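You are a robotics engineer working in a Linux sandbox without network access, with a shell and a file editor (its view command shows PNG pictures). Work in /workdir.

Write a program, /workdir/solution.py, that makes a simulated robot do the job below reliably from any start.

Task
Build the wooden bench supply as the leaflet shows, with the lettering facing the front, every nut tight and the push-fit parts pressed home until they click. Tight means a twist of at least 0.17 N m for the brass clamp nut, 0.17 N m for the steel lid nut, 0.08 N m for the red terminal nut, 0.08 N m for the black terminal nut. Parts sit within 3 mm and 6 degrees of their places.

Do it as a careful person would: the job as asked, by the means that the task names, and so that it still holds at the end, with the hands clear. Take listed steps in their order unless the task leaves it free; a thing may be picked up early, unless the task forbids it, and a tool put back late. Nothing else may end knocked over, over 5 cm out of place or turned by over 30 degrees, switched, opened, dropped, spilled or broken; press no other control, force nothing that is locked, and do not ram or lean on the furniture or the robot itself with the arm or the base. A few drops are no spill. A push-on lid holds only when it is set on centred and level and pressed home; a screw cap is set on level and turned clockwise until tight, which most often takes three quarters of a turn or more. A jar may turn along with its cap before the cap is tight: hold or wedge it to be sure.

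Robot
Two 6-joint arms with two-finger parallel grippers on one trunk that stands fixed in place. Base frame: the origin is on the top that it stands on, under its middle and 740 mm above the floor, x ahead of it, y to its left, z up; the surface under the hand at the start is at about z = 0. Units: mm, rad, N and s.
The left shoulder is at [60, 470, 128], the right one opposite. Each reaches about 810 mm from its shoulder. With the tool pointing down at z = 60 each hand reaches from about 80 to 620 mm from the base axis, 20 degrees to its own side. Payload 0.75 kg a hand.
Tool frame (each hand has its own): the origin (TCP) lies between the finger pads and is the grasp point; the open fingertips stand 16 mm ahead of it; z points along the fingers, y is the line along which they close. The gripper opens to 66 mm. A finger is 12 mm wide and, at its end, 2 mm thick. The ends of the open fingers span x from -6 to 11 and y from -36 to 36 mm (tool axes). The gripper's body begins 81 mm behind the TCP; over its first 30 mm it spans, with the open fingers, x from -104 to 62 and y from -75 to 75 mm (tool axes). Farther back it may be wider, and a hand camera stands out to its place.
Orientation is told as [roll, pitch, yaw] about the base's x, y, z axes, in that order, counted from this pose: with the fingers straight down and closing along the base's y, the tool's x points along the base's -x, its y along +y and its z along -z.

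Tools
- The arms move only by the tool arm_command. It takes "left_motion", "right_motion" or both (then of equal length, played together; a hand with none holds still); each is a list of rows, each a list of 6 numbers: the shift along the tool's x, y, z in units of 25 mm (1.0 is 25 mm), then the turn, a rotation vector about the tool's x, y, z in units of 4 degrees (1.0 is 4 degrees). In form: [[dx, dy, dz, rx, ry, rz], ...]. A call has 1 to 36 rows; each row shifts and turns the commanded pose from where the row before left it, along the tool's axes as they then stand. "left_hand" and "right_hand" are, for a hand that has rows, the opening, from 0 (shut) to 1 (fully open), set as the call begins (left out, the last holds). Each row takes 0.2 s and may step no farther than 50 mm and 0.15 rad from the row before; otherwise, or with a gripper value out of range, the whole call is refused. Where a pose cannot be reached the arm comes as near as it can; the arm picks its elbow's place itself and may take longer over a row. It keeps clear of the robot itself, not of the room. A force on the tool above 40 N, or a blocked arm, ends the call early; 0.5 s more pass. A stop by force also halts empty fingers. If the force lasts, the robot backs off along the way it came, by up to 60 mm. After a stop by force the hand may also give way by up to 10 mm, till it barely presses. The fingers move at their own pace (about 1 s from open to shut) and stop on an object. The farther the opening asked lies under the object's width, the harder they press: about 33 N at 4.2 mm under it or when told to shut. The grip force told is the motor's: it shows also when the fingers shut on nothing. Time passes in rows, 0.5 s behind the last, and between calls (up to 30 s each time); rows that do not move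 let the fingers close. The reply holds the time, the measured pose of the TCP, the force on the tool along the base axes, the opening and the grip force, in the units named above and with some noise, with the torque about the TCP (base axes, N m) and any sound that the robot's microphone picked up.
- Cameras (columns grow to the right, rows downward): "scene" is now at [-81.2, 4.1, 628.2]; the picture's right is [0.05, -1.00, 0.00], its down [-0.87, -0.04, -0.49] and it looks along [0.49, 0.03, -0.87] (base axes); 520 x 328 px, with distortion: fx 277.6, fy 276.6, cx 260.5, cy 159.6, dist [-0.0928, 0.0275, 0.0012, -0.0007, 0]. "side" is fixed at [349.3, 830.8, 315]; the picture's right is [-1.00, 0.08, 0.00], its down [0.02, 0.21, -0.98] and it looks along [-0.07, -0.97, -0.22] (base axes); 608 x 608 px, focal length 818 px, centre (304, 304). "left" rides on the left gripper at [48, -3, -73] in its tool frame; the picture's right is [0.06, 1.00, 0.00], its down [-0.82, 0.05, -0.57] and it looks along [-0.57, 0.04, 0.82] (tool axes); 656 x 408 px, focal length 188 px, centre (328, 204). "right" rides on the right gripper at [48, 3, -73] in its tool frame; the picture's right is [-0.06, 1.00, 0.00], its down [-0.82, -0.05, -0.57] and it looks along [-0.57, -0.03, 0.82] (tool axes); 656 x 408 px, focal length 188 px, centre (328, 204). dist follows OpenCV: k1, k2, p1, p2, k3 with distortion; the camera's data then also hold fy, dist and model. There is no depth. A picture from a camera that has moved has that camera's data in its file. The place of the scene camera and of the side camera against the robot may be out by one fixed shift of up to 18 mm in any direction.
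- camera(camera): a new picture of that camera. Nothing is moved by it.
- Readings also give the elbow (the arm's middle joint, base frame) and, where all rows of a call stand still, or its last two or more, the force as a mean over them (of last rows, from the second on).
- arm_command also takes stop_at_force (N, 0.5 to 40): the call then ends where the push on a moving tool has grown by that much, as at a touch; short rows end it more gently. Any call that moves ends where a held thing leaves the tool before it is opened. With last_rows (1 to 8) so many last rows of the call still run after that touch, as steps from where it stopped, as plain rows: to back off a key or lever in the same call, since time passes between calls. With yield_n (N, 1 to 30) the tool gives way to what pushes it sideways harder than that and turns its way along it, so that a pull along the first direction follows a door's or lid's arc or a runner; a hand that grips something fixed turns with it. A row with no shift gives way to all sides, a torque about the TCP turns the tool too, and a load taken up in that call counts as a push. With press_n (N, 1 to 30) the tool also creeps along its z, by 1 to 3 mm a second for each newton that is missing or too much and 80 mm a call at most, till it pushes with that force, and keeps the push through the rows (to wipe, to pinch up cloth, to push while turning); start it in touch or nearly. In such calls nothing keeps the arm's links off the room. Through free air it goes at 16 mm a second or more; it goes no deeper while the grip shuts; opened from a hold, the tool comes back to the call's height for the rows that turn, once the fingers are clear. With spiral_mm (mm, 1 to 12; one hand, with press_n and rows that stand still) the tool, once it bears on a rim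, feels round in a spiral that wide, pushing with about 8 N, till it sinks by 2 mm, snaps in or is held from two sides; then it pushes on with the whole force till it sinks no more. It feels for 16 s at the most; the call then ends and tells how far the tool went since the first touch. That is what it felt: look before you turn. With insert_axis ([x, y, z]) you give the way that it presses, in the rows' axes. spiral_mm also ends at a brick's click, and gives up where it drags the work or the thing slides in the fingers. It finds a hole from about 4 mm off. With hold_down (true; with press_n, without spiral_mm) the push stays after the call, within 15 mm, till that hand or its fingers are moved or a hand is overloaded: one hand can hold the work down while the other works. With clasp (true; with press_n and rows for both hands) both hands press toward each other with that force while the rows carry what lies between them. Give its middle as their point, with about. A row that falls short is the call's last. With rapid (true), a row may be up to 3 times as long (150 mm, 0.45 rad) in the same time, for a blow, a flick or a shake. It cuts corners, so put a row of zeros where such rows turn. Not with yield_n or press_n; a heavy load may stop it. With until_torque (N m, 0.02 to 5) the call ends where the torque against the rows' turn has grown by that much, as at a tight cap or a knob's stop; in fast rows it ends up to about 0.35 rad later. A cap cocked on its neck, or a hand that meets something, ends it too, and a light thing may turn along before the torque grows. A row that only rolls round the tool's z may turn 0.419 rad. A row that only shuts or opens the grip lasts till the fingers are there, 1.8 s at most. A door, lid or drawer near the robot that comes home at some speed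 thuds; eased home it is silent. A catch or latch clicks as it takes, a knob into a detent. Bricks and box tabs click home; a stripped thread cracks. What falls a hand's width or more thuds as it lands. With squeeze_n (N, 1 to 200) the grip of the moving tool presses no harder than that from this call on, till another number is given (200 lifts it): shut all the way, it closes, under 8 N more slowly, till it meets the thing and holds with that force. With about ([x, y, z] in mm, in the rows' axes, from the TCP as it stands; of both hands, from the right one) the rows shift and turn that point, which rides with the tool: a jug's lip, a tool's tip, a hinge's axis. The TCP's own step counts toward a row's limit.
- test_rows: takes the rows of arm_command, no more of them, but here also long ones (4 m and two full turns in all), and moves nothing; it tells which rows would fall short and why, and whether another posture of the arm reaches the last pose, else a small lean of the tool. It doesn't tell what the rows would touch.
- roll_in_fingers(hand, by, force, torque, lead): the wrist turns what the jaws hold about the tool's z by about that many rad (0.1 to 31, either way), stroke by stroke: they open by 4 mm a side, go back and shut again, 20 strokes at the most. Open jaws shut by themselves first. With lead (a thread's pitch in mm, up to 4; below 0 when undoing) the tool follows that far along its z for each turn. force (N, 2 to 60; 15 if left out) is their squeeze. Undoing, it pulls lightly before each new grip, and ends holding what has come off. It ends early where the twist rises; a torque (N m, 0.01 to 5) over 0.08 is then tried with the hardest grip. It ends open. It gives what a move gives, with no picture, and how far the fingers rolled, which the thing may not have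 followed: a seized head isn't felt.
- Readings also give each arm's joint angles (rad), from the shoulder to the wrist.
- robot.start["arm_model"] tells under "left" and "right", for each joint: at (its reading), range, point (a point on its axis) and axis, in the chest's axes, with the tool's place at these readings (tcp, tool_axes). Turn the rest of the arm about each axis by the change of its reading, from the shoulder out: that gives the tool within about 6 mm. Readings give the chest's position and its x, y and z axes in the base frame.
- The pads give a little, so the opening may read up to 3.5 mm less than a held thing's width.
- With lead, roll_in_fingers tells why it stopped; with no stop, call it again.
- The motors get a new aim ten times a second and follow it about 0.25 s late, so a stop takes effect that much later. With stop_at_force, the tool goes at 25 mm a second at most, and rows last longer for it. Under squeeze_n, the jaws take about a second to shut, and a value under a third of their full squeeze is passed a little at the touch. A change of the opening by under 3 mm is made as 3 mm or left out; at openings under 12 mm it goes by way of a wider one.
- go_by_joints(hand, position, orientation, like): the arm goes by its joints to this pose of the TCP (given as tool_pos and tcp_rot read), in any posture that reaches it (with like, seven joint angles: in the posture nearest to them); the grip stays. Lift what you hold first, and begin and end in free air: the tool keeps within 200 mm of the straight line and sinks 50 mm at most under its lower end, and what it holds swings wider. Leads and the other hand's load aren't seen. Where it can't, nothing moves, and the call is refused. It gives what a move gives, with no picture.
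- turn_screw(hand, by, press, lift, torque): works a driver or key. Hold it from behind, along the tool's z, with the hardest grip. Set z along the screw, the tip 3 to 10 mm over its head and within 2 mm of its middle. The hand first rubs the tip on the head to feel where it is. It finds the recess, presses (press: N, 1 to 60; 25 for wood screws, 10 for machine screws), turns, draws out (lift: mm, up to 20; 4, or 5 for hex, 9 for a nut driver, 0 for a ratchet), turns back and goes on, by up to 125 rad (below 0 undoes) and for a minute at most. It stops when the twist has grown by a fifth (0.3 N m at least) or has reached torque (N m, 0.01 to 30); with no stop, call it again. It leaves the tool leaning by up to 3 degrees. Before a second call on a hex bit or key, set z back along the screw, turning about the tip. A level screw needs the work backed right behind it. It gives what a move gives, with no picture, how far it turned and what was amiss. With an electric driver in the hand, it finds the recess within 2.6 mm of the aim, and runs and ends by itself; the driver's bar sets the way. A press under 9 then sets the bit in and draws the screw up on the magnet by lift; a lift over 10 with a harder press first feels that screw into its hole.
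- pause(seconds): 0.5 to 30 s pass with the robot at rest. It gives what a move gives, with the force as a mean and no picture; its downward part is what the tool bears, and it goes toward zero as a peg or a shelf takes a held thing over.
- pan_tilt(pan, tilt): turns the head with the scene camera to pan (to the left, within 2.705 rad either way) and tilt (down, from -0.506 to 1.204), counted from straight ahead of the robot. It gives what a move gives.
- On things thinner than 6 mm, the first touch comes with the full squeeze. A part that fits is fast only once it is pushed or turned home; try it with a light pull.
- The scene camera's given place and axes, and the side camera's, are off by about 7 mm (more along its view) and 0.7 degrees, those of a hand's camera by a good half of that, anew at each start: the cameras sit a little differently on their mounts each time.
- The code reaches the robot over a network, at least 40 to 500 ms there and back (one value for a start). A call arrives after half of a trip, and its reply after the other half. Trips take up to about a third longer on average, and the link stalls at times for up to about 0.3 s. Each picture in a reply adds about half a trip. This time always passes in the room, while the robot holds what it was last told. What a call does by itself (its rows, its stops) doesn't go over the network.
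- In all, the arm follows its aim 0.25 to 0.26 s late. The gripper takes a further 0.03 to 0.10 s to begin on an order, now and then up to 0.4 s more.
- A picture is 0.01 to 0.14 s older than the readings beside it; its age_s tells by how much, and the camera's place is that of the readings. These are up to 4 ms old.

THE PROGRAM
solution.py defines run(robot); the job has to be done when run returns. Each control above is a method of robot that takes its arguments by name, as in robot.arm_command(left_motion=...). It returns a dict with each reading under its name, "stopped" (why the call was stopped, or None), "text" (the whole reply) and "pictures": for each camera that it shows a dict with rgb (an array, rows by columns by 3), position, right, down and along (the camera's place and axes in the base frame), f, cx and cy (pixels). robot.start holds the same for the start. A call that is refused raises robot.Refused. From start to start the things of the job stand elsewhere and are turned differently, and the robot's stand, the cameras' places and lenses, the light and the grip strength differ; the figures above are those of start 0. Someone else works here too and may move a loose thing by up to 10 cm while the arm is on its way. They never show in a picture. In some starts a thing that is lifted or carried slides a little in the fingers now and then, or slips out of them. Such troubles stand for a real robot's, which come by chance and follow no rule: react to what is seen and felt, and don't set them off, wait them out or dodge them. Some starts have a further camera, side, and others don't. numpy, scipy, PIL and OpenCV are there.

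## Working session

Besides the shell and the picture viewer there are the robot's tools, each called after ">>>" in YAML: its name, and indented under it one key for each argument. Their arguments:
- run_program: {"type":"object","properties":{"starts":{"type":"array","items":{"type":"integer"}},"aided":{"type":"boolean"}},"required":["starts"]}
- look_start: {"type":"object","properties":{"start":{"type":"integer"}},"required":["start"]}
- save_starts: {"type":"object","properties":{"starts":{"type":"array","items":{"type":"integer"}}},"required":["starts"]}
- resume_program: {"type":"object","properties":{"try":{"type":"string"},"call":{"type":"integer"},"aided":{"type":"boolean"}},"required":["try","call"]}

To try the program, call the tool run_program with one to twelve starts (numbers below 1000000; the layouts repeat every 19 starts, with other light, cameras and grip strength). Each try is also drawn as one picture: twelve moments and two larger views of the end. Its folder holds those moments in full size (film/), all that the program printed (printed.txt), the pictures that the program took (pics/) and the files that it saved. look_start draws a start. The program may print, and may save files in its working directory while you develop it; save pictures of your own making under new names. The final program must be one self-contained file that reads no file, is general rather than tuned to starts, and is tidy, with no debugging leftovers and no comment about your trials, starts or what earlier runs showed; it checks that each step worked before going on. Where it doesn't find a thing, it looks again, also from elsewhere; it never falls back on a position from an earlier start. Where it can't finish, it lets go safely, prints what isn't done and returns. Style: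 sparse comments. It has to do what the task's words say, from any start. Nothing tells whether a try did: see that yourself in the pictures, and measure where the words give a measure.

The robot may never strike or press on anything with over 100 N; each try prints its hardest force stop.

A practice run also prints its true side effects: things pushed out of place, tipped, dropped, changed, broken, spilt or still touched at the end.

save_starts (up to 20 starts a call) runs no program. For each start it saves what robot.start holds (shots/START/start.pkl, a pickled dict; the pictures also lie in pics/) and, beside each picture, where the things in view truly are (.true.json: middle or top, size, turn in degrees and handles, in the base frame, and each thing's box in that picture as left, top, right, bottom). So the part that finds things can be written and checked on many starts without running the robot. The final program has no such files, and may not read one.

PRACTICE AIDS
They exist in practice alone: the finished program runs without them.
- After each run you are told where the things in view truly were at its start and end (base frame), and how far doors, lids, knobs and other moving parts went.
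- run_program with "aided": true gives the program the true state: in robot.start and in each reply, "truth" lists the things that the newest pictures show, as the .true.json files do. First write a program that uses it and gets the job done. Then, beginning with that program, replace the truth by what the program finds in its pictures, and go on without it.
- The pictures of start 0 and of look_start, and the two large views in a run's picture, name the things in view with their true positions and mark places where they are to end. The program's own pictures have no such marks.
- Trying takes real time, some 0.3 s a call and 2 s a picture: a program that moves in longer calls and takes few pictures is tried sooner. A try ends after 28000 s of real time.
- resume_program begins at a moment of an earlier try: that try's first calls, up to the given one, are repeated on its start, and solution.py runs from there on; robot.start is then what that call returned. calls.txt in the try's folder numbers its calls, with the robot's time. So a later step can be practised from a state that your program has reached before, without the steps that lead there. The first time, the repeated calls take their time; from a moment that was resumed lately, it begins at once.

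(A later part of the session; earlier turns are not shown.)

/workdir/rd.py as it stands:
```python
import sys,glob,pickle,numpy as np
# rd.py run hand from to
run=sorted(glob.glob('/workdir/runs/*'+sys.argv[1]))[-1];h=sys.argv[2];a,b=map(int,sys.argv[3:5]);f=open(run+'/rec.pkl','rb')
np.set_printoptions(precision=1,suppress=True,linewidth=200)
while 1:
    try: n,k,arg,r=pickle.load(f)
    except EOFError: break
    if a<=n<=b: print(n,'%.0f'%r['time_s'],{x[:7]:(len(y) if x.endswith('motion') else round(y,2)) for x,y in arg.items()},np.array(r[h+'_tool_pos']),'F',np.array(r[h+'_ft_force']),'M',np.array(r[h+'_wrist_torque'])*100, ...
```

```bash
cd /workdir && sed 's/stops so far.*//' runs/030_start8/notes.txt | awk '/== capacitor/{f=1} f' | cut -c1-170 | head -90; ls runs/030_start8; cat runs/030_start8/printed.txt | tail -20
```

```text
== capacitor true 1 -0 -0 yaw 0 tilt 0
ck done5 589
#590       ! 
#591       ! 
#592       ! 
#594       ! 
#595  measure back panel True 0.64 [-1.6 -0.7  1.9  0.  -0.7 -0.1]
#596       ! 
#597       ! 
#598       ! 
#599       ! 
#600       ! 
#601       ! 
#602       ! 
#603       ! 
#604       ! 
#605       ! 
#606    hold 0.60 [ 0.8 -0.3  0.8 -0.4 -0.1 -0.2] 1.9
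#606 fetch back panel left True lean 1 [ 0.6 -0.3  0.6 -0.4 -0.3 -0.2]
ck held6 606
#607       ! 
#609       ! 
#610    hold 0.64 [ 0.1 -0.2  0.2  0.1  0.   0.2] 1.9
#610    hold 0.63 [-0.1 -0.1 -0.1  0.1 -0.1  0. ] 1.9
#610    track case 0.45 [-0.  -1.2 -0.3  0.1  0.2  0.1]
#610 present done
#611       ! 
#612       ! 
#613       ! 
#614       ! 
#614   close_in(3) [-0.3  0.3 62.9  0.2 -0.2  0.2]
#615       ! 
#615      dip 7.9 2 0 [-1.5 -0.5 56.1] [-0.  9.  2.] 
#616       ! 
#616      dip 1.1 4 0 [-0.8 -0.7 54. ] [ 1. -4.  9.] 
#617    hold 0.65 [-0.1 -0.1 -0.2  0.1 -0.  -0. ] 1.9
#617    track case 0.43 [-0.2  0.1  0.2  0.2  0.  -0. ]
     seen [-0.8 -0.6 54.  -0.   0.5  0. ]
#618       ! 
#619       ! 
#619      dip 5.0 2 0 [-0.7 -0.5 52.3] [-1.  5.  9.] 
#620       ! 
#621       ! 
#621      dip 5.0 5 1.2 [-2.9 -0.1 45. ] [-2. 11.  8.] 
#622       ! 
#623       ! 
#624       ! 
#625       ! 
#625      dip 5.0 8 2 [-2.8 -1.  24.2] [ 1. -5. 11.] 
#626       ! 
#627       ! 
#627 lower done
#628       ! 
#629       ! 
#630       ! 
#631       ! 
#632    track case 0.39 [-0.4 -0.2  0.4 -0.1  0.1  0.1]
#632   inspect 0.68 [-0.2  0.8 17.2  0.7 -0.8 -0.1]
== back panel true -0 0 17 yaw -180 tilt 2
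ck done6 632
#633       ! 
#634       ! 
#636       ! 
#637  measure front panel True 0.77 [-3.3  0.6 -4.1  1.6  2.   1.4]
#638       ! 
#639       ! 
#640       ! 
#641       ! 
#642       ! 
#643       ! 
#644       ! 
#645       ! 
#646       ! 
#647       ! 
#648    hold 0.73 [-0.1 -0.7  0.2  0.   1.9 -0.4] 1.9
#648 fetch front panel left True lean 15 [ 1.2 -0.7 -0.5  0.   2.4 -0.4]
ck held7 648
#649       ! 
#651       ! 
#652    hold 0.80 [-0.3  0.1 -0.5 -0.2 -0.1  0.1] 1.9
#652    hold 0.69 [-0.  -0.  -0.1 -0.  -0.3  0.1] 1.9
#652    track case 0.29 [ 0.9  2.1  0.5 -0.   0.4 -0.3]
#652 present done
#653       ! 
#654       ! 
#655       ! 
#656       ! 
#657       ! 
#658       ! 
#658   close_in(5) [-1.  -0.  63.5 -0.5  0.5  0.1]
calls.txt
ck_done2.pkl
ck_done3.pkl
ck_done4.pkl
ck_done5.pkl
ck_done6.pkl
ck_done7.pkl
ck_held2.pkl
ck_held3.pkl
ck_held4.pkl
ck_held5.pkl
ck_held6.pkl
ck_held7.pkl
ck_held8.pkl
film
film.png
k
log.txt
notes.txt
o
pics
printed.txt
rec.pkl
solution.py
#676 front panel  true 1 -1 1 yaw 0 tilt 1 cpu 4
#696 lid , in g
    b=before(*a,**k);r=f(*a,**k);after(r,b,*a,**k);return r
                       ~^^^^^^^^
  File "solution.py", line 1975, in insert
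    self.present(arm)
    ~~~~~~~~~~~~^^^^^
  File "solution.py", line 2194, in g
    b=before(*a,**k);r=f(*a,**k);after(r,b,*a,**k);return r
                       ~^^^^^^^^
  File "solution.py", line 1928, in present
    self.track(part.host, views)
    ~~~~~~~~~~^^^^^^^^^^^^^^^^^^
  File "solution.py", line 2194, in g
    b=before(*a,**k);r=f(*a,**k);after(r,b,*a,**k);return r
                       ~^^^^^^^^
  File "solution.py", line 1751, in track
    raise Trouble('the case is not where it was')
<run_path>.Trouble: the case is not where it was
```

```bash
cd /workdir && python3 rd.py 030_start8 left 611 632; python3 rd.py 030_start8 left 653 676; sed 's/stops so far.*//' runs/030_start8/notes.txt | grep -v '! $' | awk '/#652 present/{f=1} f' | cut -c1-170 | head -50
```

```text
611 1168 {'left_mo': 3} [114.1 -59.9 143.1] F [ 0.2 -2.2  2.6] M [ 7. -1.  5.] gap 1.9 25.6 
612 1169 {'left_mo': 2} [114.6 -60.3 142.7] F [  1.7 -12.4   1.7] M [ 3.  5. -6.] gap 1.9 26.0 
613 1170 {'left_mo': 2} [114.5 -60.4 139.4] F [ 0.7 -1.5  1.9] M [ 8.  5. -6.] gap 1.9 25.9 
614 1171 {'left_mo': 2} [114.5 -59.7 137.9] F [0.2 1.  0.8] M [-6.  0.  3.] gap 1.9 26.0 
615 1173 {'left_mo': 7} [114.  -59.4 131.3] F [-0.5  9.   2.3] M [-19.   4.  -2.] gap 1.9 25.9 
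616 1175 {'left_mo': 5} [113.7 -60.1 129.2] F [ 0.8 -3.6  9.1] M [-5. 12. -5.] gap 1.9 25.9 
618 1177 {'left_mo': 5} [114.  -58.9 127.7] F [ 0.6 -7.8  7.3] M [19.  0.  3.] gap 1.9 26.1 
619 1178 {'left_mo': 5} [113.8 -59.  127.2] F [-0.9  5.1  9.1] M [-15.   7.   6.] gap 1.9 25.7 
620 1180 {'left_mo': 5} [114.1 -58.9 124.7] F [ 0.4 -2.5 12.4] M [14.  3.  6.] gap 1.9 26.0 
621 1188 {'left_mo': 35} [114.6 -58.  120.2] F [-2.  11.   7.8] M [-13.  12.   5.] gap 1.9 26.2 
622 1190 {'left_mo': 5} [114.3 -58.1 114.4] F [ 0.5 -2.1 10.9] M [15. 12. -4.] gap 1.9 26.1 
623 1191 {'left_mo': 5} [114.  -58.  110.2] F [-1.1  0.3 10.7] M [25.  1. -5.] gap 1.9 26.3 
624 1193 {'left_mo': 5} [113.8 -57.9 108.2] F [ 0.1  1.8 12.6] M [42.  5. -3.] gap 1.9 26.6 
625 1201 {'left_mo': 35} [113.8 -58.5  99.4] F [ 0.8 -5.2 11.3] M [ 8. 10.  7.] gap 1.9 26.4 
626 1202 {'left_mo': 5} [113.7 -59.   93.1] F [ 0.1 -1.7 15.7] M [40.  6.  5.] gap 1.9 25.9 
627 1204 {'left_mo': 5} [113.8 -59.1  91.5] F [-0.7 -1.1 15.4] M [47. 17.  4.] gap 1.9 26.3 
628 1205 {'left_mo': 2} [113.6 -58.8  90.9] F [ 0.5 -5.   1.4] M [ 8. -3.  4.] gap 1.9 26.3 
629 1207 {'left_mo': 1, 'left_ha': 0.18} [112.2 -58.   90.6] F [-0.8  1.1  0.2] M [-8. -6.  5.] gap 11.9 0.1 
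630 1209 {'left_mo': 7} [112.6 -54.3 116.3] F [-1.3  0.8 -3.9] M [-4. -5.  3.] gap 11.9 0.1 
631 1210 {'left_mo': 1, 'left_ha': 1.0} [113.  -54.4 117.2] F [ 0.5 -2.1 -2.5] M [ 3.  4. -4.] gap 65.9 0.0 
653 1248 {'left_mo': 3} [270.1 -77.6 140.4] F [  4.4 -10.3   1.9] M [8. 1. 6.] gap 1.9 26.5 
654 1249 {'left_mo': 2} [269.8 -76.5 137. ] F [  5.4 -11.5   2. ] M [5. 5. 0.] gap 1.9 26.1 
655 1251 {'left_mo': 2} [271.4 -75.2 135. ] F [-0.6  0.7  2. ] M [ 6. -1. -6.] gap 1.9 26.7 
656 1252 {'left_mo': 2} [272.  -75.9 133.1] F [ 1.1 -2.8  3. ] M [30.  5.  3.] gap 1.9 25.6 
657 1253 {'left_mo': 2} [270.  -74.7 132.9] F [-0.6  0.1 -3. ] M [-4. -1.  8.] gap 1.9 25.7 
658 1254 {'left_mo': 2} [271.7 -76.6 135.5] F [ 2.6 -6.5 -0.6] M [ 7.  8. -7.] gap 1.9 25.8 
659 1256 {'left_mo': 7} [271.5 -76.7 127.5] F [-3.6  6.5  3.8] M [7. 6. 9.] gap 1.9 26.1 
660 1258 {'left_mo': 5} [271.8 -76.8 127.5] F [-5.7 12.9  4.7] M [-25.   9.   6.] gap 1.9 25.9 
661 1265 {'left_mo': 33} [270.9 -76.5 120.2] F [ 0.1 -0.8  4.4] M [2. 7. 3.] gap 1.9 25.8 
663 1267 {'left_mo': 5} [270.9 -75.6 118.4] F [ 2.7 -6.4  4. ] M [42.  7.  4.] gap 1.9 25.8 
664 1269 {'left_mo': 6} [271.3 -75.6 113.8] F [-5.  12.1  3.2] M [-30.   9.   4.] gap 1.9 26.2 
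665 1271 {'left_mo': 5} [271.2 -75.8 110.3] F [ 0.  -2.2  7.6] M [28. 13. 10.] gap 1.9 26.3 
666 1273 {'left_mo': 5} [271.2 -75.9 109.8] F [-2.8  4.7  8.9] M [37. 13.  6.] gap 1.9 26.1 
667 1280 {'left_mo': 35} [270.6 -75.8 100.6] F [-1.5  1.   4.5] M [-13.  -7.   5.] gap 1.9 27.0 
668 1282 {'left_mo': 5} [270.4 -76.5  93.7] F [-0.4 -1.6  7.8] M [10. 12.  7.] gap 1.9 25.9 
669 1284 {'left_mo': 5} [270.2 -77.   87.6] F [-0.2 -3.4  7. ] M [ 6. 11.  6.] gap 1.9 26.1 
670 1286 {'left_mo': 5} [270.1 -77.1  85.7] F [-1.7 -0.8  9. ] M [20.  5.  8.] gap 1.9 26.1 
671 1293 {'left_mo': 35} [269.7 -75.7  71.3] F [ 0.4 -4.8  6.6] M [12. -2. 15.] gap 1.9 26.1 
672 1294 {'left_mo': 2} [269.6 -75.4  71.4] F [ 0.6 -2.8  1.5] M [24.  2. 10.] gap 1.9 26.4 
673 1295 {'left_mo': 1, 'left_ha': 0.18} [270.2 -76.   71.5] F [-0.9  2.   0.1] M [ 7.  8. -2.] gap 11.9 0.0 
674 1298 {'left_mo': 7} [271.  -74.3 101.5] F [-0.5  0.2 -2.5] M [-9. -1. -6.] gap 11.9 0.1 
675 1299 {'left_mo': 1, 'left_ha': 1.0} [271.3 -74.8 103.3] F [ 2.4 -5.6 -1.2] M [10. -2. -5.] gap 65.9 0.1 
#652 present done
#658   close_in(5) [-1.  -0.  63.5 -0.5  0.5  0.1]
#659      dip 8.5 2 0 [-0.3  0.5 55.5] [-4.  6.  4.] 
#660      dip 1.0 4 0 [-0.2  0.3 55.5] [-6. 13.  5.] 
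#661      dip 1.0 5 1.2 [ 0.7  1.6 48.2] [ 0. -1.  4.] 
#662    hold 0.71 [-0.1 -0.1 -0.1  0.2 -0.   0.1] 1.9
#662    track case 0.27 [ 0.2  0.3  0.1 -0.2  0.4  0.1]
     seen [-0.   2.3 48.7  0.2 -1.2  0.1]
#664      dip 5.0 2 0 [-0.6  1.4 42.5] [-5. 12.  3.] 
#667      dip 5.0 5 1.2 [-0.3  2.2 29.3] [-2.  1.  4.] 
#671      dip 5.0 8 2 [0.2 2.6 0. ] [ 0. -5.  7.] 
#671 lower done
#676    track case 0.27 [-0.4  0.7 -0.4  0.2 -0.4  0.6]
#676   inspect 0.49 [ 0.9  0.3  2.4 -0.6 -0.9  0.2]
== front panel true 1 -1 1 yaw 0 tilt 1
ck done7 676
#682  measure lid True 0.72 [ 0.6 -0.4 -0.2  0.2 -0.2 -0.2]
#692    hold 0.50 [-0.2 -0.6 -0.6  0.3  0.  -0.2] 11.3
#692 fetch lid right True lean 1 [ 0.3 -0.6 -1.1  0.3 -0.1 -0.2]
ck held8 692
#696    hold 0.51 [ 0.  -0.1  0.  -0.2 -0.   0. ] 11.3
#696    hold 0.52 [-0.  -0.1  0.1  0.   0.   0. ] 11.3
```

View /workdir/runs/030_start8/film.png

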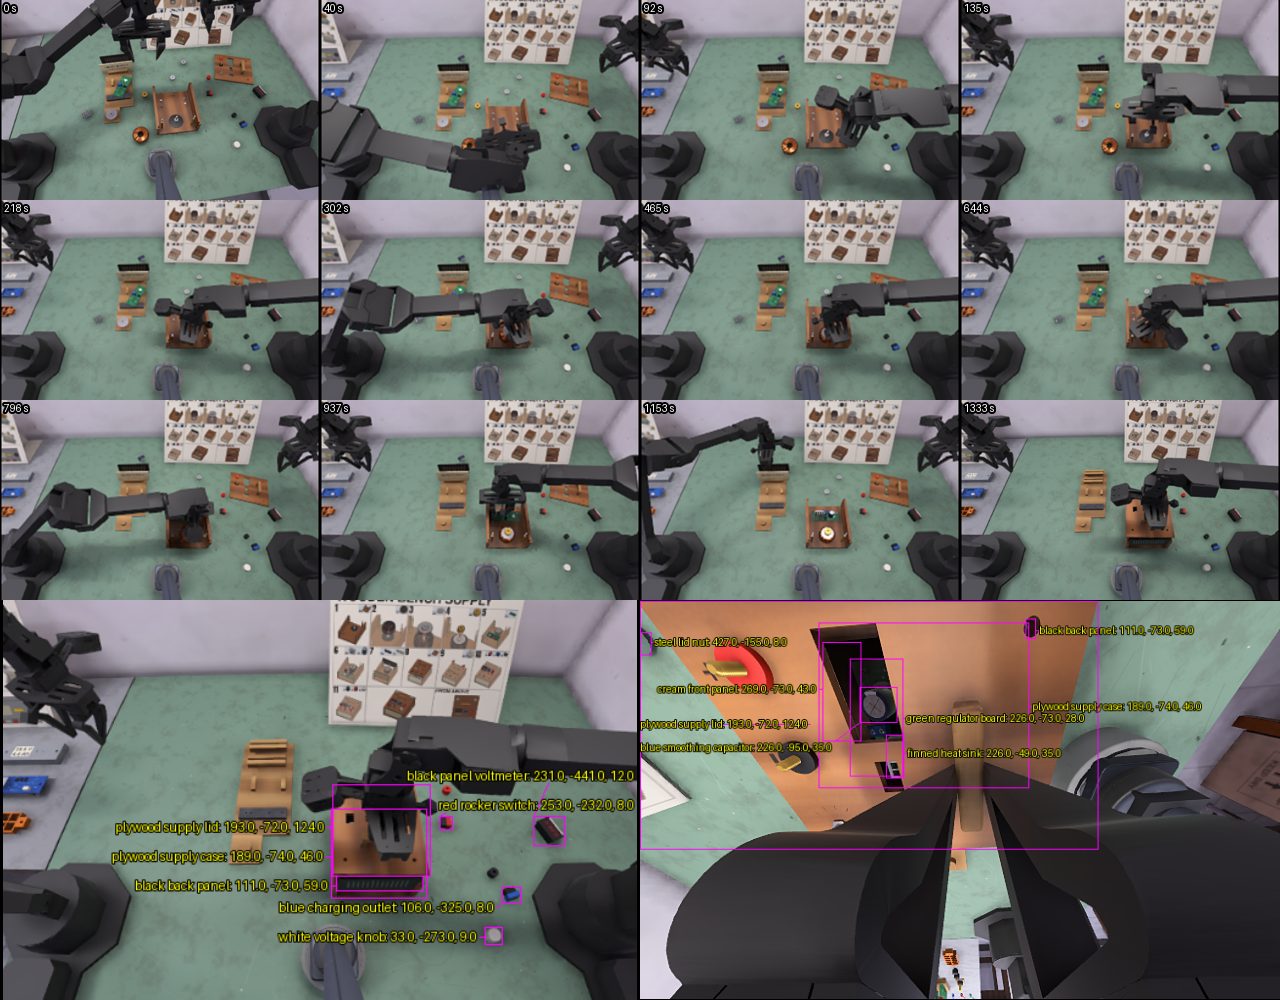

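```bash
cd /workdir && sed 's/stops so far.*//' runs/030_start8/notes.txt | grep -v '! $' | awk '/== brass/{exit} 1' | tail -48 | cut -c1-130; grep -h -i 'heard' runs/029*/log.txt runs/030*/log.txt | sort | uniq -c; grep -h -A1 'inspect' runs/029*/notes.txt runs/030*/notes.txt | grep -v '^--' | paste - - | cut -c1-150; ls -l --time-style=full-iso runs/029_start8/ck* runs/030_start8/ck* | awk '{print $7,$9}' | sort | head -30
```

```text
#250    nut at 5.7 [[52.0, 68.0]]
#256      roll 2.79 lag 0.008 tw 0.08 [ 0.5 -0.3  4.3] [-1. -4.  6.] 21.9 
#259    track case 0.44 [ 0.1  0.1 -0.   0.   0.  -0. ]
#259    nut at 4.6 [[51.0, 67.0]]
#265      roll 2.79 lag 0.013 tw 0.14 [0.9 0.6 3.2] [1. 0. 7.] 21.9 
#268    track case 0.43 [-0.1 -0.2 -0.1  0.  -0.   0.1]
#268    nut at 3.6 [[50.0, 66.0]]
#274      roll 2.78 lag 0.020 tw 0.11 [0.5 0.3 2.2] [ 0. -3.  6.] 22.1 
#277    track case 0.45 [ 0.2  0.   0.1  0.   0.  -0. ]
#277    nut at 2.6 [[49.0, 65.0]]
#283      roll 2.79 lag 0.014 tw 0.12 [0.9 0.2 1.4] [ 1. -1.  6.] 22.4 
#286    track case 0.46 [-0.1  0.2  0.1  0.   0.  -0. ]
#286    nut at 1.9 [[49.0, 65.0]]
#292      roll 2.80 lag 0.003 tw 0.09 [0.8 0.5 0.5] [-1. -3.  6.] 22.7 
#295    track case 0.44 [-0.  -0.1  0.  -0.  -0.   0. ]
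#295    nut at 0.9 [[48.0, 64.0]]
#299      roll -2.69 lag 0.005 tw 0.13 [-0.2  0.2  0.4] [ 1. -1. 11.] 23.0 
#300      roll -1.69 lag 0.003 tw 0.11 [0.3 0.3 0.4] [ 2. -3. 11.] 23.0 
#301      roll -0.70 lag 0.005 tw 0.11 [ 0.5 -0.   0.2] [-0. -5.  9.] 23.0 
#302      roll 0.29 lag 0.006 tw 0.13 [ 0.3 -0.5  0. ] [ 1. -2. 10.] 23.0 
#303      roll 1.29 lag 0.009 tw 0.16 [-0.1 -0.7 -0.3] [-0. -5.  8.] 23.0 
#304      roll 2.07 lag 0.000 tw -0.14 [ 0.7 -0.9 -2.1] [-1. -1. -4.] 22.1 stopped in row 14 (right hand): the torque grew by the 
#305      dip 0.0 6 [ 0.7 -0.9 -2.1] [-2. -7. 10.] 
#306      roll 2.09 lag 0.031 tw 0.32 [ 0.9 -0.9 -2.4] [-1. -4. 12.] 22.1 
#307      roll 2.14 lag 0.028 tw 0.32 [ 1.1 -1.2 -2.4] [-2. -3. 10.] 22.4 
#308      roll 2.18 lag 0.026 tw 0.25 [ 1.6 -1.1 -2.5] [-0. -2. 12.] 22.4 
#309      roll 2.22 lag 0.028 tw 0.25 [ 1.8 -1.3 -2.4] [-1. -3.  6.] 22.4 
#310      roll 2.25 lag 0.030 tw 0.27 [ 2.  -1.5 -2.4] [-1. -2.  7.] 22.7 
#313    track case 0.45 [ 0.1  0.1 -0.2  0.1  0.1 -0.1]
#313    nut at 0.4 [[47.0, 63.0]]
#319      roll -2.72 lag 0.013 tw 0.25 [ 0.1 -0.5 -0.1] [-2. -3. 10.] 23.0 
#320      dip 0.0 6 [ 0.2 -0.6 -0.2] [-1. -3.  8.] 
#321      roll -2.66 lag 0.007 tw 0.18 [ 0.1 -0.6 -0.5] [-2. -3.  8.] 23.0 
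#322      roll -2.62 lag 0.011 tw 0.18 [ 0.1 -0.6 -0.7] [-1. -4.  7.] 22.7 
#323      roll -2.58 lag 0.005 tw 0.16 [ 0.  -0.5 -0.6] [-2. -4.  5.] 22.7 
#324      roll -2.53 lag 0.000 tw -0.01 [-0.1 -0.4 -0.8] [-0. -3.  6.] 22.4 
#325      roll -2.50 lag 0.004 tw 0.13 [-0.2 -0.5 -0.9] [-1. -3.  6.] 22.1 
#326      roll -2.38 lag 0.000 tw -0.22 [ 0.1 -0.4 -1.5] [-1. -2. -4.] 21.9 stopped in row 3 (right hand): the torque grew by the 
#327      dip 0.0 6 [ 0.  -0.4 -1.6] [-2. -6.  9.] 
#328      roll -2.35 lag 0.026 tw 0.28 [-0.1 -0.5 -1.7] [-1. -6.  9.] 21.9 
#329      roll -2.31 lag 0.027 tw 0.34 [-0.2 -0.8 -1.9] [ 0. -3.  9.] 22.1 
#330      roll -2.28 lag 0.029 tw 0.31 [-0.7 -1.1 -1.9] [-0. -2. 10.] 22.1 
#331      roll -2.23 lag 0.026 tw 0.28 [-1.  -1.3 -2.1] [-1. -5.  9.] 22.4 
#332      roll -2.19 lag 0.025 tw 0.30 [-1.4 -1.5 -2.2] [ 0. -2. 10.] 22.4 
#335    track case 0.45 [ 0.   0.2 -0.  -0.  -0.  -0. ]
#335    nut at -0.0 [[47.0, 63.0]]
#338    track case 0.50 [ 0.1 -0.1  0.   0.  -0.  -0. ]
#338   inspect 0.41 [-0.1 -0.9  2.7  1.7 -0.7  0. ]
      2 heard: snap
#149   inspect 0.18 [-1.8 -0.2  0.1  0.6  2.7 -0. ]	== transformer true 1 -1 -0 yaw - tilt 0
#182   inspect 0.48 [ 0.7 -0.5  1.1 -0.1  0.4  0. ]	== disc true -0 0 -0 yaw - tilt 0
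#306   inspect 0.27 [ 0.9 -0.4  2.2 -0.  -1.5 -0. ]	== brass nut true 1 -0 -0 yaw - tilt 0
#339   inspect 0.21 [ 0.1 -0.   2.3 -0.5  2.6 -0.2]	== board true 0 -0 1 yaw 0 tilt 3
#136   inspect 0.18 [-1.1 -0.8  0.6  0.2  1.9 -0. ]	== transformer true 1 -0 -0 yaw - tilt 0
#137   inspect 0.16 [-0.1  0.1  1.3 -0.  -0.2  0. ]	== transformer true 1 -0 -0 yaw - tilt 0
#210   inspect 0.51 [ 0.6 -0.6  1.1 -0.2  2.   0. ]	== disc true 0 -0 -0 yaw - tilt 0
#338   inspect 0.41 [-0.1 -0.9  2.7  1.7 -0.7  0. ]	== brass nut true 0 -0 -0 yaw - tilt 0
#409   inspect 0.61 [-0.   0.2  1.1  0.7  0.6  0.1]	== board true 1 0 0 yaw 0 tilt 1
#493   inspect 0.23 [ 0.1  0.8  1.2  2.6  0.  -0.2]	#494       ! stops so far: 1, the hardest at 40 N
#514   inspect 0.23 [ 0.2  1.6  1.5  5.1 -0.2 -0.5]	== heat sink true 1 0 -0 yaw 0 tilt 0
#568   inspect 0.32 [ 0.4 -1.1 -0.7 -2.3  1.8  0.6]	#569       ! stops so far: 2, the hardest at 40 N
#589   inspect 0.47 [ 0.2 -0.6 -2.7 -0.4  1.6  2.4]	== capacitor true 1 -0 -0 yaw 0 tilt 0
#632   inspect 0.68 [-0.2  0.8 17.2  0.7 -0.8 -0.1]	== back panel true -0 0 17 yaw -180 tilt 2
#676   inspect 0.49 [ 0.9  0.3  2.4 -0.6 -0.9  0.2]	== front panel true 1 -1 1 yaw 0 tilt 1
00:01:24.700767495 runs/030_start8/ck_done3.pkl
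00:02:14.732193332 runs/030_start8/ck_held4.pkl
00:06:47.749767668 runs/030_start8/ck_done4.pkl
00:07:36.172529515 runs/030_start8/ck_held5.pkl
00:09:53.518323443 runs/030_start8/ck_done5.pkl
00:10:15.209013279 runs/030_start8/ck_held6.pkl
00:12:10.274349608 runs/030_start8/ck_done6.pkl
00:12:31.029011598 runs/030_start8/ck_held7.pkl
00:15:05.498726390 runs/030_start8/ck_done7.pkl
00:15:25.616953175 runs/030_start8/ck_held8.pkl
23:26:15.833896943 runs/029_start8/ck_prep.pkl
23:26:41.511148068 runs/029_start8/ck_held0.pkl
23:27:34.646358760 runs/029_start8/ck_done0.pkl
23:28:07.499532938 runs/029_start8/ck_held1.pkl
23:32:18.880104361 runs/029_start8/ck_done1.pkl
23:32:39.516100951 runs/029_start8/ck_held2.pkl
23:51:01.452755909 runs/030_start8/ck_held2.pkl
23:57:52.806811264 runs/030_start8/ck_done2.pkl
23:58:16.631085556 runs/030_start8/ck_held3.pkl
```

```bash
cd /workdir && cat src/h_calib.py src/b_kin.py | head -200; cat src/c_shape.py | sed -n 40,110p; grep -B14 -A3 'heard' runs/030_start8/log.txt | grep -E '^#|heard|force' | cut -c1-150; cat runs/030_start8/calls.txt | tail -2
```

```text
# ---------------------------------------------------------------- calibration

CASE_VIEWS = [(280, 25, 0, 0), (230, 15, 0, -70), (275, 35, 20, -110), (260, 40, -20, -40), (215, 10, 0, 20),
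              (260, 45, 15, 50), (240, 15, -20, 100), (250, 25, 20, 130), (230, 30, -15, 0)]


def eye_pose(hand, target, distance, outward, sideways, turn):
    """A tool pose whose camera sees a point just beyond the fingertips."""
    sight = unit([-0.35, 0, 0.94])
    R = rot(Z * heading(target - shoulder(hand)) * DEG) @ rot(-Y * outward * DEG) @ rot(X * SIDE[hand] * sideways * DEG)
    R = R @ rot(Z * SIDE[hand] * turn * DEG) @ DOWN @ lean(sight, Z)
    return within_reach(hand, frame(target - R @ (sight * distance + (48, 0, -73)), R))


def whiten(precision, mm, degrees):
    """Weights for a fitted pose's error, allowing for what the fit does not model."""
    return np.linalg.cholesky(np.linalg.inv(4 * np.linalg.inv(precision) + np.linalg.inv(belief(mm, degrees)))).T


class Calibration:
    """Finds an arm's joint offsets and its camera's mount from views of its fingers and of the case."""

    SPREAD = np.array([0.025, 0.01, 0.01, 0.05, 0.035, 0.06, 4, 4, 4, 0.006, 0.006, 0.006])

    def __init__(self, arms, shape, pose):
        self.arms, self.shape = arms, shape
        self.x = np.r_[np.zeros(12 * len(arms)), pose[:2, 3], heading(pose[:3, 0])]
        self.first = self.x.copy()
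        self.fingers, self.sightings = [], []

    @property
    def case(self):
        return shift(*self.x[-3:-1]) @ spin(Z, self.x[-1])

    def errors(self, x):
        case, each = shift(*x[-3:-1]) @ spin(Z, x[-1]), x[:-3].reshape(-1, 12)
        mounts = [nudge(np.eye(4), v[6:]) for v in each]
        out = [(x - self.first) / np.r_[np.tile(self.SPREAD, len(each)), 30, 30, 3]]
        out += [W @ gap6(np.eye(4), mounts[k] @ T) for k, T, W in self.fingers]
        out += [W @ gap6(case, forward(self.arms[k].hand, q + each[k, :6]) @ mounts[k] @ T) for k, q, T, W in self.sightings]
        return np.concatenate(out)

    def solve(self):
        scale = np.r_[np.tile(self.SPREAD, len(self.arms)), 5, 5, 1]
        self.x = least_squares(self.errors, self.x, loss='soft_l1', x_scale=scale, ftol=1e-4).x
        for arm, v in zip(self.arms, self.x[:-3].reshape(-1, 12)):
            arm.offsets, arm.mount = v[:6], nudge(np.eye(4), v[6:])

    def see_fingers(self, arm):
        fits = []
        for gap in (12, 38, 66):
            arm.grip(gap)
            view = arm.look()
            view.pose, view.blind = arm.camera, 0 * view.blind
            tries = [Fit(fingers(view.gap), [view], shift(*d), belief(4, 0.5), spans=(12, 6, 3, 2), anchor=np.eye(4))
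                     for d in (0 * Z, 5 * X, -5 * X, 5 * Y, -5 * Y)]
            fits += [f for f in [max(tries, key=lambda f: f.score)] if f.score > 0.6]
        if fits:
            precision = sum(f.precision for f in fits)
            mean = np.linalg.solve(precision, sum(f.precision @ gap6(np.eye(4), f.pose) for f in fits))
            self.fingers.append((self.arms.index(arm), nudge(np.eye(4), mean), whiten(precision, 0.5, 0.2)))
            self.solve()

    def see_case(self, view):
        fit = Fit(self.shape, [view], self.case, belief(15, 5), spans=(8, 4, 2))
        if fit.score < 0.45:
            x, y, yaw = self.x[-3:]
            mosaic = Mosaic([view], 20, (x - 190, x + 190, y - 190, y + 190), 3.0)
            guess = mosaic.search(self.shape, np.eye(4), yaw + np.arange(-16, 17, 4), 1)[0][1]
            tries = [Fit(self.shape, [view], guess @ shift(z=dz), belief(15, 5), spans=(12, 8, 4, 2)) for dz in (0, -12, 12)]
            fit = max(fit, *tries, key=lambda f: f.score)
        if fit.score > 0.38:
            seen = view.arm.camera @ inv(view.pose) @ fit.pose
            self.sightings.append((self.arms.index(view.arm), view.reading, seen, whiten(fit.precision, 0.5, 0.15)))
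            self.solve()

    def sound(self):
        """Whether enough views of each arm agree."""
        misfit = np.abs(self.errors(self.x)[len(self.x) + 6 * len(self.fingers):]).reshape(-1, 6).max(1, initial=0)
        good = [s[0] for s, e in zip(self.sightings, misfit) if e < 4]
        return all(good.count(k) >= 6 for k in range(len(self.arms)))


def home(hand):
    return tool((325, -SIDE[hand] * 420, 205), SIDE[hand] * 20)


def calibrate(link, arms, shape):
    """Calibrates both arms; returns the case's pose and the views that were taken."""
    for arm in arms:
        arm.move(home(arm.hand))
        arm.gains = arm.gains * white_balance([arm.look()])
    for tilt in (1.0, 0.85, 1.15):
        link.call('pan_tilt', pan=0.0, tilt=tilt)
        scene = View(link.picture('scene'))
        scene.balance(white_balance([scene]))
        guesses = Mosaic([scene], 20, step=4.0).search(shape, np.eye(4), range(0, 360, 8), 4)
        fit = max((Fit(shape, [scene], T, belief(10, (1, 1, 5)), spans=(5, 3, 2), spacing=1.5) for _, T in guesses),
                  key=lambda f: f.score)
        if fit.score < 0.25:
            continue
        calibration, views = Calibration(arms, shape, fit.pose), []
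        for arm in arms:
            calibration.see_fingers(arm)
            for place in CASE_VIEWS:
                T = eye_pose(arm.hand, apply(calibration.case, (0, 0, 30)), *place)
                if slack(arm.hand, T) > 0:
                    arm.move(T)
                    views.append(arm.look())
                    calibration.see_case(views[-1])
            arm.move(home(arm.hand))
        if calibration.sound():
            return calibration.case, [view.arm.locate(view) for view in views]
    raise Trouble('the case was not found')
# ---------------------------------------------------------------- arm geometry

SIDE = {'left': -1, 'right': 1}
UPPER, CRANK, FORE, HAND = 305.94, 0.1974, 300.0, 199.8
JOINT_LOW = np.array([-3.05, -1.81, 0.035, -3.05, -1.83, -3.05])
JOINT_HIGH = np.array([3.05, 1.22, 3.10, 3.05, 2.199, 3.05])
STRETCHED = 0.6
ELBOW_OUT = {'left': 150.0, 'right': 25.0}


def shoulder(hand):
    return np.array([60.0, -470.0 * SIDE[hand], 128.0])


def links(hand, q):
    """The frames behind each of the six joints; the last one is the tool's."""
    s = SIDE[hand]
    waist = frame(shoulder(hand), rot(Z * s * q[0]))
    upper = waist @ frame(R=rot(Y * q[1]))
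    elbow = upper @ frame(UPPER * np.array([np.sin(CRANK), 0, np.cos(CRANK)]), rot(Y * q[2]))
    fore = elbow @ frame(Z * FORE, rot(Z * s * q[3]))
    wrist = fore @ frame(R=rot(Y * q[4]))
    return waist, upper, elbow, fore, wrist, wrist @ frame(Z * HAND, rot(Z * s * q[5]))


def forward(hand, q):
    return links(hand, q)[-1]


def joints(hand, T):
    """Joint angles of the elbow-up posture for a tool pose, or None beyond the arm's length."""
    s = SIDE[hand]
    w = T[:3, 3] - HAND * T[:3, 2] - shoulder(hand)
    d = norm(w)
    if not 60 < d < UPPER + FORE - 0.5:
        return None
    turn = np.arctan2(w[1], w[0])
    upper = np.arctan2(np.hypot(w[0], w[1]), w[2]) - np.arccos((UPPER ** 2 + d ** 2 - FORE ** 2) / (2 * UPPER * d))
    fore = upper + np.arccos((d ** 2 - UPPER ** 2 - FORE ** 2) / (2 * UPPER * FORE))
    W = (rot(Z * turn) @ rot(Y * fore)).T @ T[:3, :3]
    return np.array([s * turn, upper - CRANK, fore - upper + CRANK, s * np.arctan2(W[1, 2], W[0, 2]),
                     np.arccos(np.clip(W[2, 2], -1, 1)), s * np.arctan2(W[2, 1], -W[2, 0])])


def elbow_room(hand, q):
    """How much farther the elbow may swing out, toward a wall beside the table."""
    return ELBOW_OUT[hand] + UPPER * np.sin(q[1] + CRANK) * np.sin(q[0])


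def slack(hand, T):
    """How far a tool pose is from the arm's limits, in rad; below 0 it is out of reach."""
    q = joints(hand, T)
    if q is None:
        return -1.0
    return min((q - JOINT_LOW).min(), (JOINT_HIGH - q).min(), q[2] - STRETCHED, q[4] - 0.25, 1.7 - abs(q[3]),
               elbow_room(hand, q) / 100)


def jacobian(hand, q):
    """How each joint shifts and turns the tool."""
    frames = links(hand, q)
    axes = np.array([T[:3, k] for T, k in zip(frames, (2, 1, 1, 2, 1, 2))])
    axes[[0, 3, 5]] *= SIDE[hand]
    return np.c_[np.cross(axes, frames[-1][:3, 3] - np.array([T[:3, 3] for T in frames])), axes].T


def tool(p, yaw=0.0, pitch=0.0, roll=0.0):
    """A tool pose counted from fingers down, with the camera on the side away from the yaw."""
    return frame(p, rot(Z * yaw * DEG) @ rot(Y * pitch * DEG) @ rot(X * roll * DEG) @ DOWN)


def within_reach(hand, T):
    """Leans the tool outward or inward about its point until the arm can hold it there."""
    out = unit(np.cross(T[:3, 3] - shoulder(hand), Z))
    for degrees in sorted(range(-58, 60, 2), key=abs):
        leaned = frame(T[:3, 3], rot(out * degrees * DEG) @ T[:3, :3])
        q = joints(hand, leaned)
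        if q is not None and q[2] > STRETCHED and q[4] < JOINT_HIGH[4] - 0.03 and elbow_room(hand, q) > 0:
            return leaned
    return T
    return prism(outline, z - FILM, z + layer * FILM, colour, decal=True, **kind)


class Shape:
    """A union of solids that rays can be cast at. A matt one shows no edges within one colour."""

    def __init__(self, solids, matt=False):
        self.solids, self.matt = solids, matt
        planes, edges, self.first = [], [], []
        for s in solids:
            n, k = len(s.low), len(planes)
            middle = (s.low.mean(0) + s.high.mean(0)) / 2
            up = np.cross(s.high - s.high.mean(0), np.roll(s.high, -1, 0) - s.high.mean(0)).sum(0)
            sides = np.cross(np.roll(s.high, -1, 0) - s.low, s.high - np.roll(s.low, -1, 0))
            down = np.cross(s.low - s.low.mean(0), np.roll(s.low, -1, 0) - s.low.mean(0)).sum(0)
            for normal, point in zip([*sides, down, up], [*s.low, s.low[0], s.high[0]]):
                normal = unit(normal) * np.sign(normal @ (point - middle))
                planes.append([*normal, normal @ point, s.colour])
            self.first.append(k)
            for i in range(n):
                j = (i + 1) % n
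                edges.append([*s.high[i], *s.high[j], k + (n + 1 if s.decal else i), k + n + 1, 0, s.weight])
                if not s.decal:
                    edges.append([*s.low[i], *s.low[j], k + i, k + n, 0, s.weight])
                    edges.append([*s.low[j], *s.high[j], k + i, k + j, s.smooth, s.weight])
        planes, edges = np.array(planes), np.array(edges)
        self.wire = edges[edges[:, 8] == 0, :6].reshape(-1, 2, 3)
        edges = edges[edges[:, 9] > 0]
        self.normal, self.offset, self.colour = planes[:, :3], planes[:, 3], planes[:, 4].astype(int)
        self.ends = edges[:, :6].reshape(-1, 2, 3)
        self.faces, self.smooth, self.edge_weight = edges[:, 6:8].astype(int), edges[:, 8] > 0, edges[:, 9]
        self.last = self.first[1:] + [len(planes)]
        corners = [np.r_[s.low, s.high] for s in solids]
        self.corners = np.vstack(corners)
        self.middles = np.array([(c.min(0) + c.max(0)) / 2 for c in corners])
        self.radii = np.array([norm(c - m, axis=1).max() for c, m in zip(corners, self.middles)])
        self.middle = (self.corners.min(0) + self.corners.max(0)) / 2
        self.radius = norm(self.corners - self.middle, axis=1).max()

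    def cast(self, origin, rays):
        """For each ray, how many ray lengths away the first face lies, and which face it is."""
        depth, face = np.full(len(rays), np.inf), np.full(len(rays), -1)
        to = self.middles - origin
        along = to @ (rays / norm(rays, axis=1)[:, None]).T
        near = ((to ** 2).sum(1) - self.radii ** 2)[:, None] < along ** 2
        room = self.offset - self.normal @ origin
        for k in np.flatnonzero(near.any(1)):
            i, a, b = np.flatnonzero(near[k]), self.first[k], self.last[k]
            slope = self.normal[a:b] @ rays[i].T + 1e-12
            t = room[a:b, None] / slope
            entry = np.where(slope < 0, t, -np.inf)
            enter = entry.max(0)
            hit = (enter < np.where(slope > 0, t, np.inf).min(0)) & (enter > 0) & (enter < depth[i])
            depth[i[hit]], face[i[hit]] = enter[hit], a + entry[:, hit].argmax(0)
        return depth, face

    def distance(self, points, reach=25.0):
        """Each point's distance from the shape, up to reach; below 0 inside it."""
        out = np.full(len(points), reach)
        close = np.flatnonzero(norm(points - self.middle, axis=1) < self.radius + reach)
        near = norm(points[close] - self.middles[:, None], axis=2) < self.radii[:, None] + reach
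        for k in np.flatnonzero(near.any(1)):
            i, a, b = close[near[k]], self.first[k], self.last[k]
            out[i] = np.minimum(out[i], (points[i] @ self.normal[a:b].T - self.offset[a:b]).max(1))
        return out

    @functools.lru_cache(None)
    def skin(self, spacing):
        """Points along the shape's edges."""
        points = np.vstack([np.linspace(a, b, int(norm(b - a) / spacing) + 2) for a, b in self.wire])
        return points[np.unique(np.rint(points / spacing * 1.5), axis=0, return_index=True)[1]]
right_ft_force: [-0.9, -7.3, 17.3]
right_grip_force: 25.5
heard: snap
#485 arm_command {'right_motion': 35}
right_ft_force: [-2.1, -4.3, 10.8]
right_grip_force: 0.2
heard: snap
#582 arm_command {'right_motion': 35}
695 1332.5 s arm_command
696 1332.8 s camera
```

```bash
cd /workdir && sed 's/stops so far.*//' runs/030_start8/notes.txt | grep -v '! $' | awk '/ck held4/{f=1} /== capacitor/{f=0} f' | cut -c1-125
```

```text
ck held4 440
#444    hold 0.31 [-0.3  0.  -0.2 -0.1 -0.7 -0.2] 30.8
#444    hold 0.19 [ 1.1 -0.   0.2  0.1  2.8  0.4] 30.8
#444    track board 0.53 [-0.9 -0.3  1.1 -0.9  0.1  0.2]
#444 present done
#450   close_in(5) [ 1.4 -0.3  6.7 -0.3 -0.6 -0.2]
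#451      dip 3.2 2 0 [ 1.6 -0.3  5.3] [-1. -1.  6.] 
#452      dip 1.8 4 0 [ 1.6 -0.2  5.3] [ 0. -3.  6.] 
#453      dip 1.8 5 1.2 [2.7 0.3 5.3] [-1. -4.  7.] 
#454      dip 1.8 7 2.2 [3.  0.3 5.3] [-1. -2. 13.] 
#455    hold 0.15 [-0.  -0.1 -0.1  0.3  0.3 -0.1] 30.8
#455    track board 0.47 [ 0.3 -0.1 -0.2  0.4 -0.4  0.2]
     seen [ 3.1  0.4  5.5  0.5  0.5 -0.3]
#456      dip -5.0 [2.4 0.4 7. ] [ 3.  5. -0.] 
#461   close_in(5) [ 1.7 -1.1  8.1 -0.3 -0.4 -0.1]
#462      dip 4.6 2 0 [1.2 0.3 5.4] [-2. -3.  5.] 
#463      dip 1.9 4 0 [1.1 0.1 5.4] [-0.  3. 10.] 
#464      dip 1.9 5 1.2 [ 1.3 -0.   5.3] [-0.  3. 11.] 
#465      dip 1.8 7 2.2 [ 1.9 -1.   5. ] [-1. -2. 10.] 
#466    hold 0.21 [-0.3 -0.1 -0.3  0.3 -0.9 -0.2] 30.8
#466    track board 0.47 [ 0.1  0.1  0.1  0.1 -0.1 -0.2]
     seen [ 1.8 -1.1  5.1 -0.7  0.3 -0. ]
#467      dip -5.0 [ 1.6 -0.9 10.1] [ 2.  5. -0.] 
#471   close_in(4) [-0.3 -1.9  7.4 -0.2 -0.2 -0. ]
#472      dip 3.9 2 0 [-0.6 -1.2  5.3] [0. 0. 9.] 
#473      dip 1.8 4 0 [-0.6 -1.2  5.3] [-2. -4.  8.] 
#474      dip 1.8 5 1.2 [-0.3 -1.1  5.2] [-1. -1. 11.] 
#475      dip 1.7 7 2.2 [-0.3 -1.1  5.1] [-1. -3. 14.] 
#476    hold 0.18 [ 0.  -0.  -0.2  0.1 -0.1  0. ] 30.8
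#476    track board 0.47 [ 0.1  0.2 -0.1 -0.1  0.  -0.1]
     seen [-0.5 -1.   5.5  0.8  0.4  0.2]
#477      dip -5.0 [-3.2  0.8  5.8] [ 2.  6. -0.] 
#480   close_in(3) [ 0.8  1.3  8.  -0.4 -0.8 -0.3]
#481      dip 4.5 2 0 [-0.4  1.8  2.2] [ 0. -3.  4.] 
#482    hold 0.16 [ 1.  -0.1  0.6  0.1  3.2  0.1] 30.8
#482    track board 0.48 [-0.4  0.  -0.3  0.1 -0.2  0.4]
     seen [-0.5  2.1  1.9  3.3  0.3 -0.8]
#483      dip 1.9 5 0 [-0.1  1.6  1.3] [-0. -4. 10.] 
#484       ! heard: snap
#484      dip 1.3 10 0 [-0.3  1.3  0.2] [-1. -7. 17.] heard: snap
#485      dip 0.2 15 0.7 [-0.4  1.  -0.5] [ 0. -2. 21.] 
#486      dip 0.0 22 0 [-1.   1.2 -7.9] [-2. -6. 24.] 
#487      dip 0.0 28 0 [ -1.    1.3 -11.9] [-3. -8. 30.] 
#488      dip 0.0 34 0 [ -0.7   1.5 -11.9] [0. 1. 4.] 
#493    track board 0.50 [ 0.6 -0.2 -0.5  0.4  0.3 -0.4]
#493   inspect 0.23 [ 0.1  0.8  1.2  2.6  0.  -0.2]
#498    track board 0.58 [ 0.1  0.3  0.4 -0.3  0.2 -0.2]
#505      dip 3.2 5 0 [232.9 -56.6  68.1] [-4. -5.  5.] 
#506      dip 0.0 10 0 [233.4 -56.2  68.1] [-3. -6. 13.] 
#507      dip 0.0 15 0.7 [233.7 -55.9  68.1] [-1. -1. 21.] 
#508      dip 0.0 22 0 [233.8 -55.4  68. ] [-3. -7. 27.] 
#509      dip 0.0 28 0 [233.8 -55.2  67.9] [ -6. -12.  32.] 
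#510      dip 0.0 34 0 [233.8 -54.   68.2] [2. 3. 2.] 
#512 press done
#514    track board 0.51 [ 0.4  0.8 -0.1  0.4 -0.3  0.4]
#514   inspect 0.23 [ 0.2  1.6  1.5  5.1 -0.2 -0.5]
== heat sink true 1 0 -0 yaw 0 tilt 0
ck done4 514
#520  measure capacitor True 0.64 [-1.3 -0.2 -0.6  4.1 -5.2  2.2]
#529    hold 0.46 [ 0.1 -0.4  0.2  0.1 -1.3  0.2] 20.5
#529 fetch capacitor left True lean 10 [-0.4 -0.4 -1.7  0.1 -1.1  0.2]
#531    hold 0.40 [-0.1 -0.1  0.1 -0.   0.1 -0.3] 20.5
#545    hold 0.32 [ 0.3 -0.3 -0.2 -0.1  0.3 -0.4] 20.5
#545 hand_over done
ck held5 545
#549    hold 0.29 [-1.   0.   0.3  0.  -1.2 -0.3] 20.5
#549    hold 0.26 [ 0.3 -0.  -0.1  0.   0.5 -0.1] 20.5
#549    track board 0.33 [ 0.2 -0.3 -0.4 -0.4  0.1 -0.2]
#549 present done
#555   close_in(5) [ 0.5 -0.6  7.7 -0.3 -0.5 -0.3]
#556      dip 4.2 2 0 [0.3 1.3 2.1] [-1. -3.  1.] 
#557    hold 0.23 [ 0.3 -0.1 -0.   0.1  0.5 -0. ] 20.5
#557    track board 0.37 [ 0.2 -0.1 -0.4  0.1  0.   0.1]
     seen [ 0.1  1.5  2.6  0.1  0.5 -0.5]
#558      dip 2.6 5 0 [0.1 1.5 2.5] [-1. -3.  9.] 
#559      dip 2.0 10 0 [0.2 1.5 2.4] [-2. -4. 14.] 
#560      dip 2.0 15 0.7 [1.6 0.9 1.1] [-2. -7. 17.] 
#561      dip 1.1 22 0 [ 1.7  0.6 -5.3] [-1. -2. 21.] 
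#562      dip 0.0 28 0 [  1.2   0.7 -14.3] [-2. -1. 21.] 
#563      dip 0.0 34 0 [  0.5   1.  -19.7] [-1. -2. 33.] 
#568    track board 0.45 [-0.1 -0.4  0.3  0.1  0.1  0.1]
#568   inspect 0.32 [ 0.4 -1.1 -0.7 -2.3  1.8  0.6]
#573    track board 0.40 [ 0.   0.   0.1 -0.4  0.  -0.2]
#580      dip 1.3 5 0 [227.8 -93.3  69.1] [-1. -1.  3.] 
#581       ! heard: snap | 
#581      dip 0.0 10 0 [227.9 -92.5  67.5] [-2. -4. 11.] heard: snap | 
#582      dip 0.0 15 0.7 [228.2 -92.6  67.9] [-4. -6. 18.] 
#583      dip 0.0 22 0 [228.2 -92.6  67.7] [ -5. -11.  28.] 
#584      dip 0.0 28 0 [228.2 -92.5  67.7] [ -5. -12.  31.] 
#585      dip 0.0 34 0 [228.1 -92.5  68. ] [-0. -0.  5.] 
#587 press done
#589    track board 0.42 [ 0.1  0.7  0.3  0.3 -0.2  0. ]
#589   inspect 0.47 [ 0.2 -0.6 -2.7 -0.4  1.6  2.4]
```

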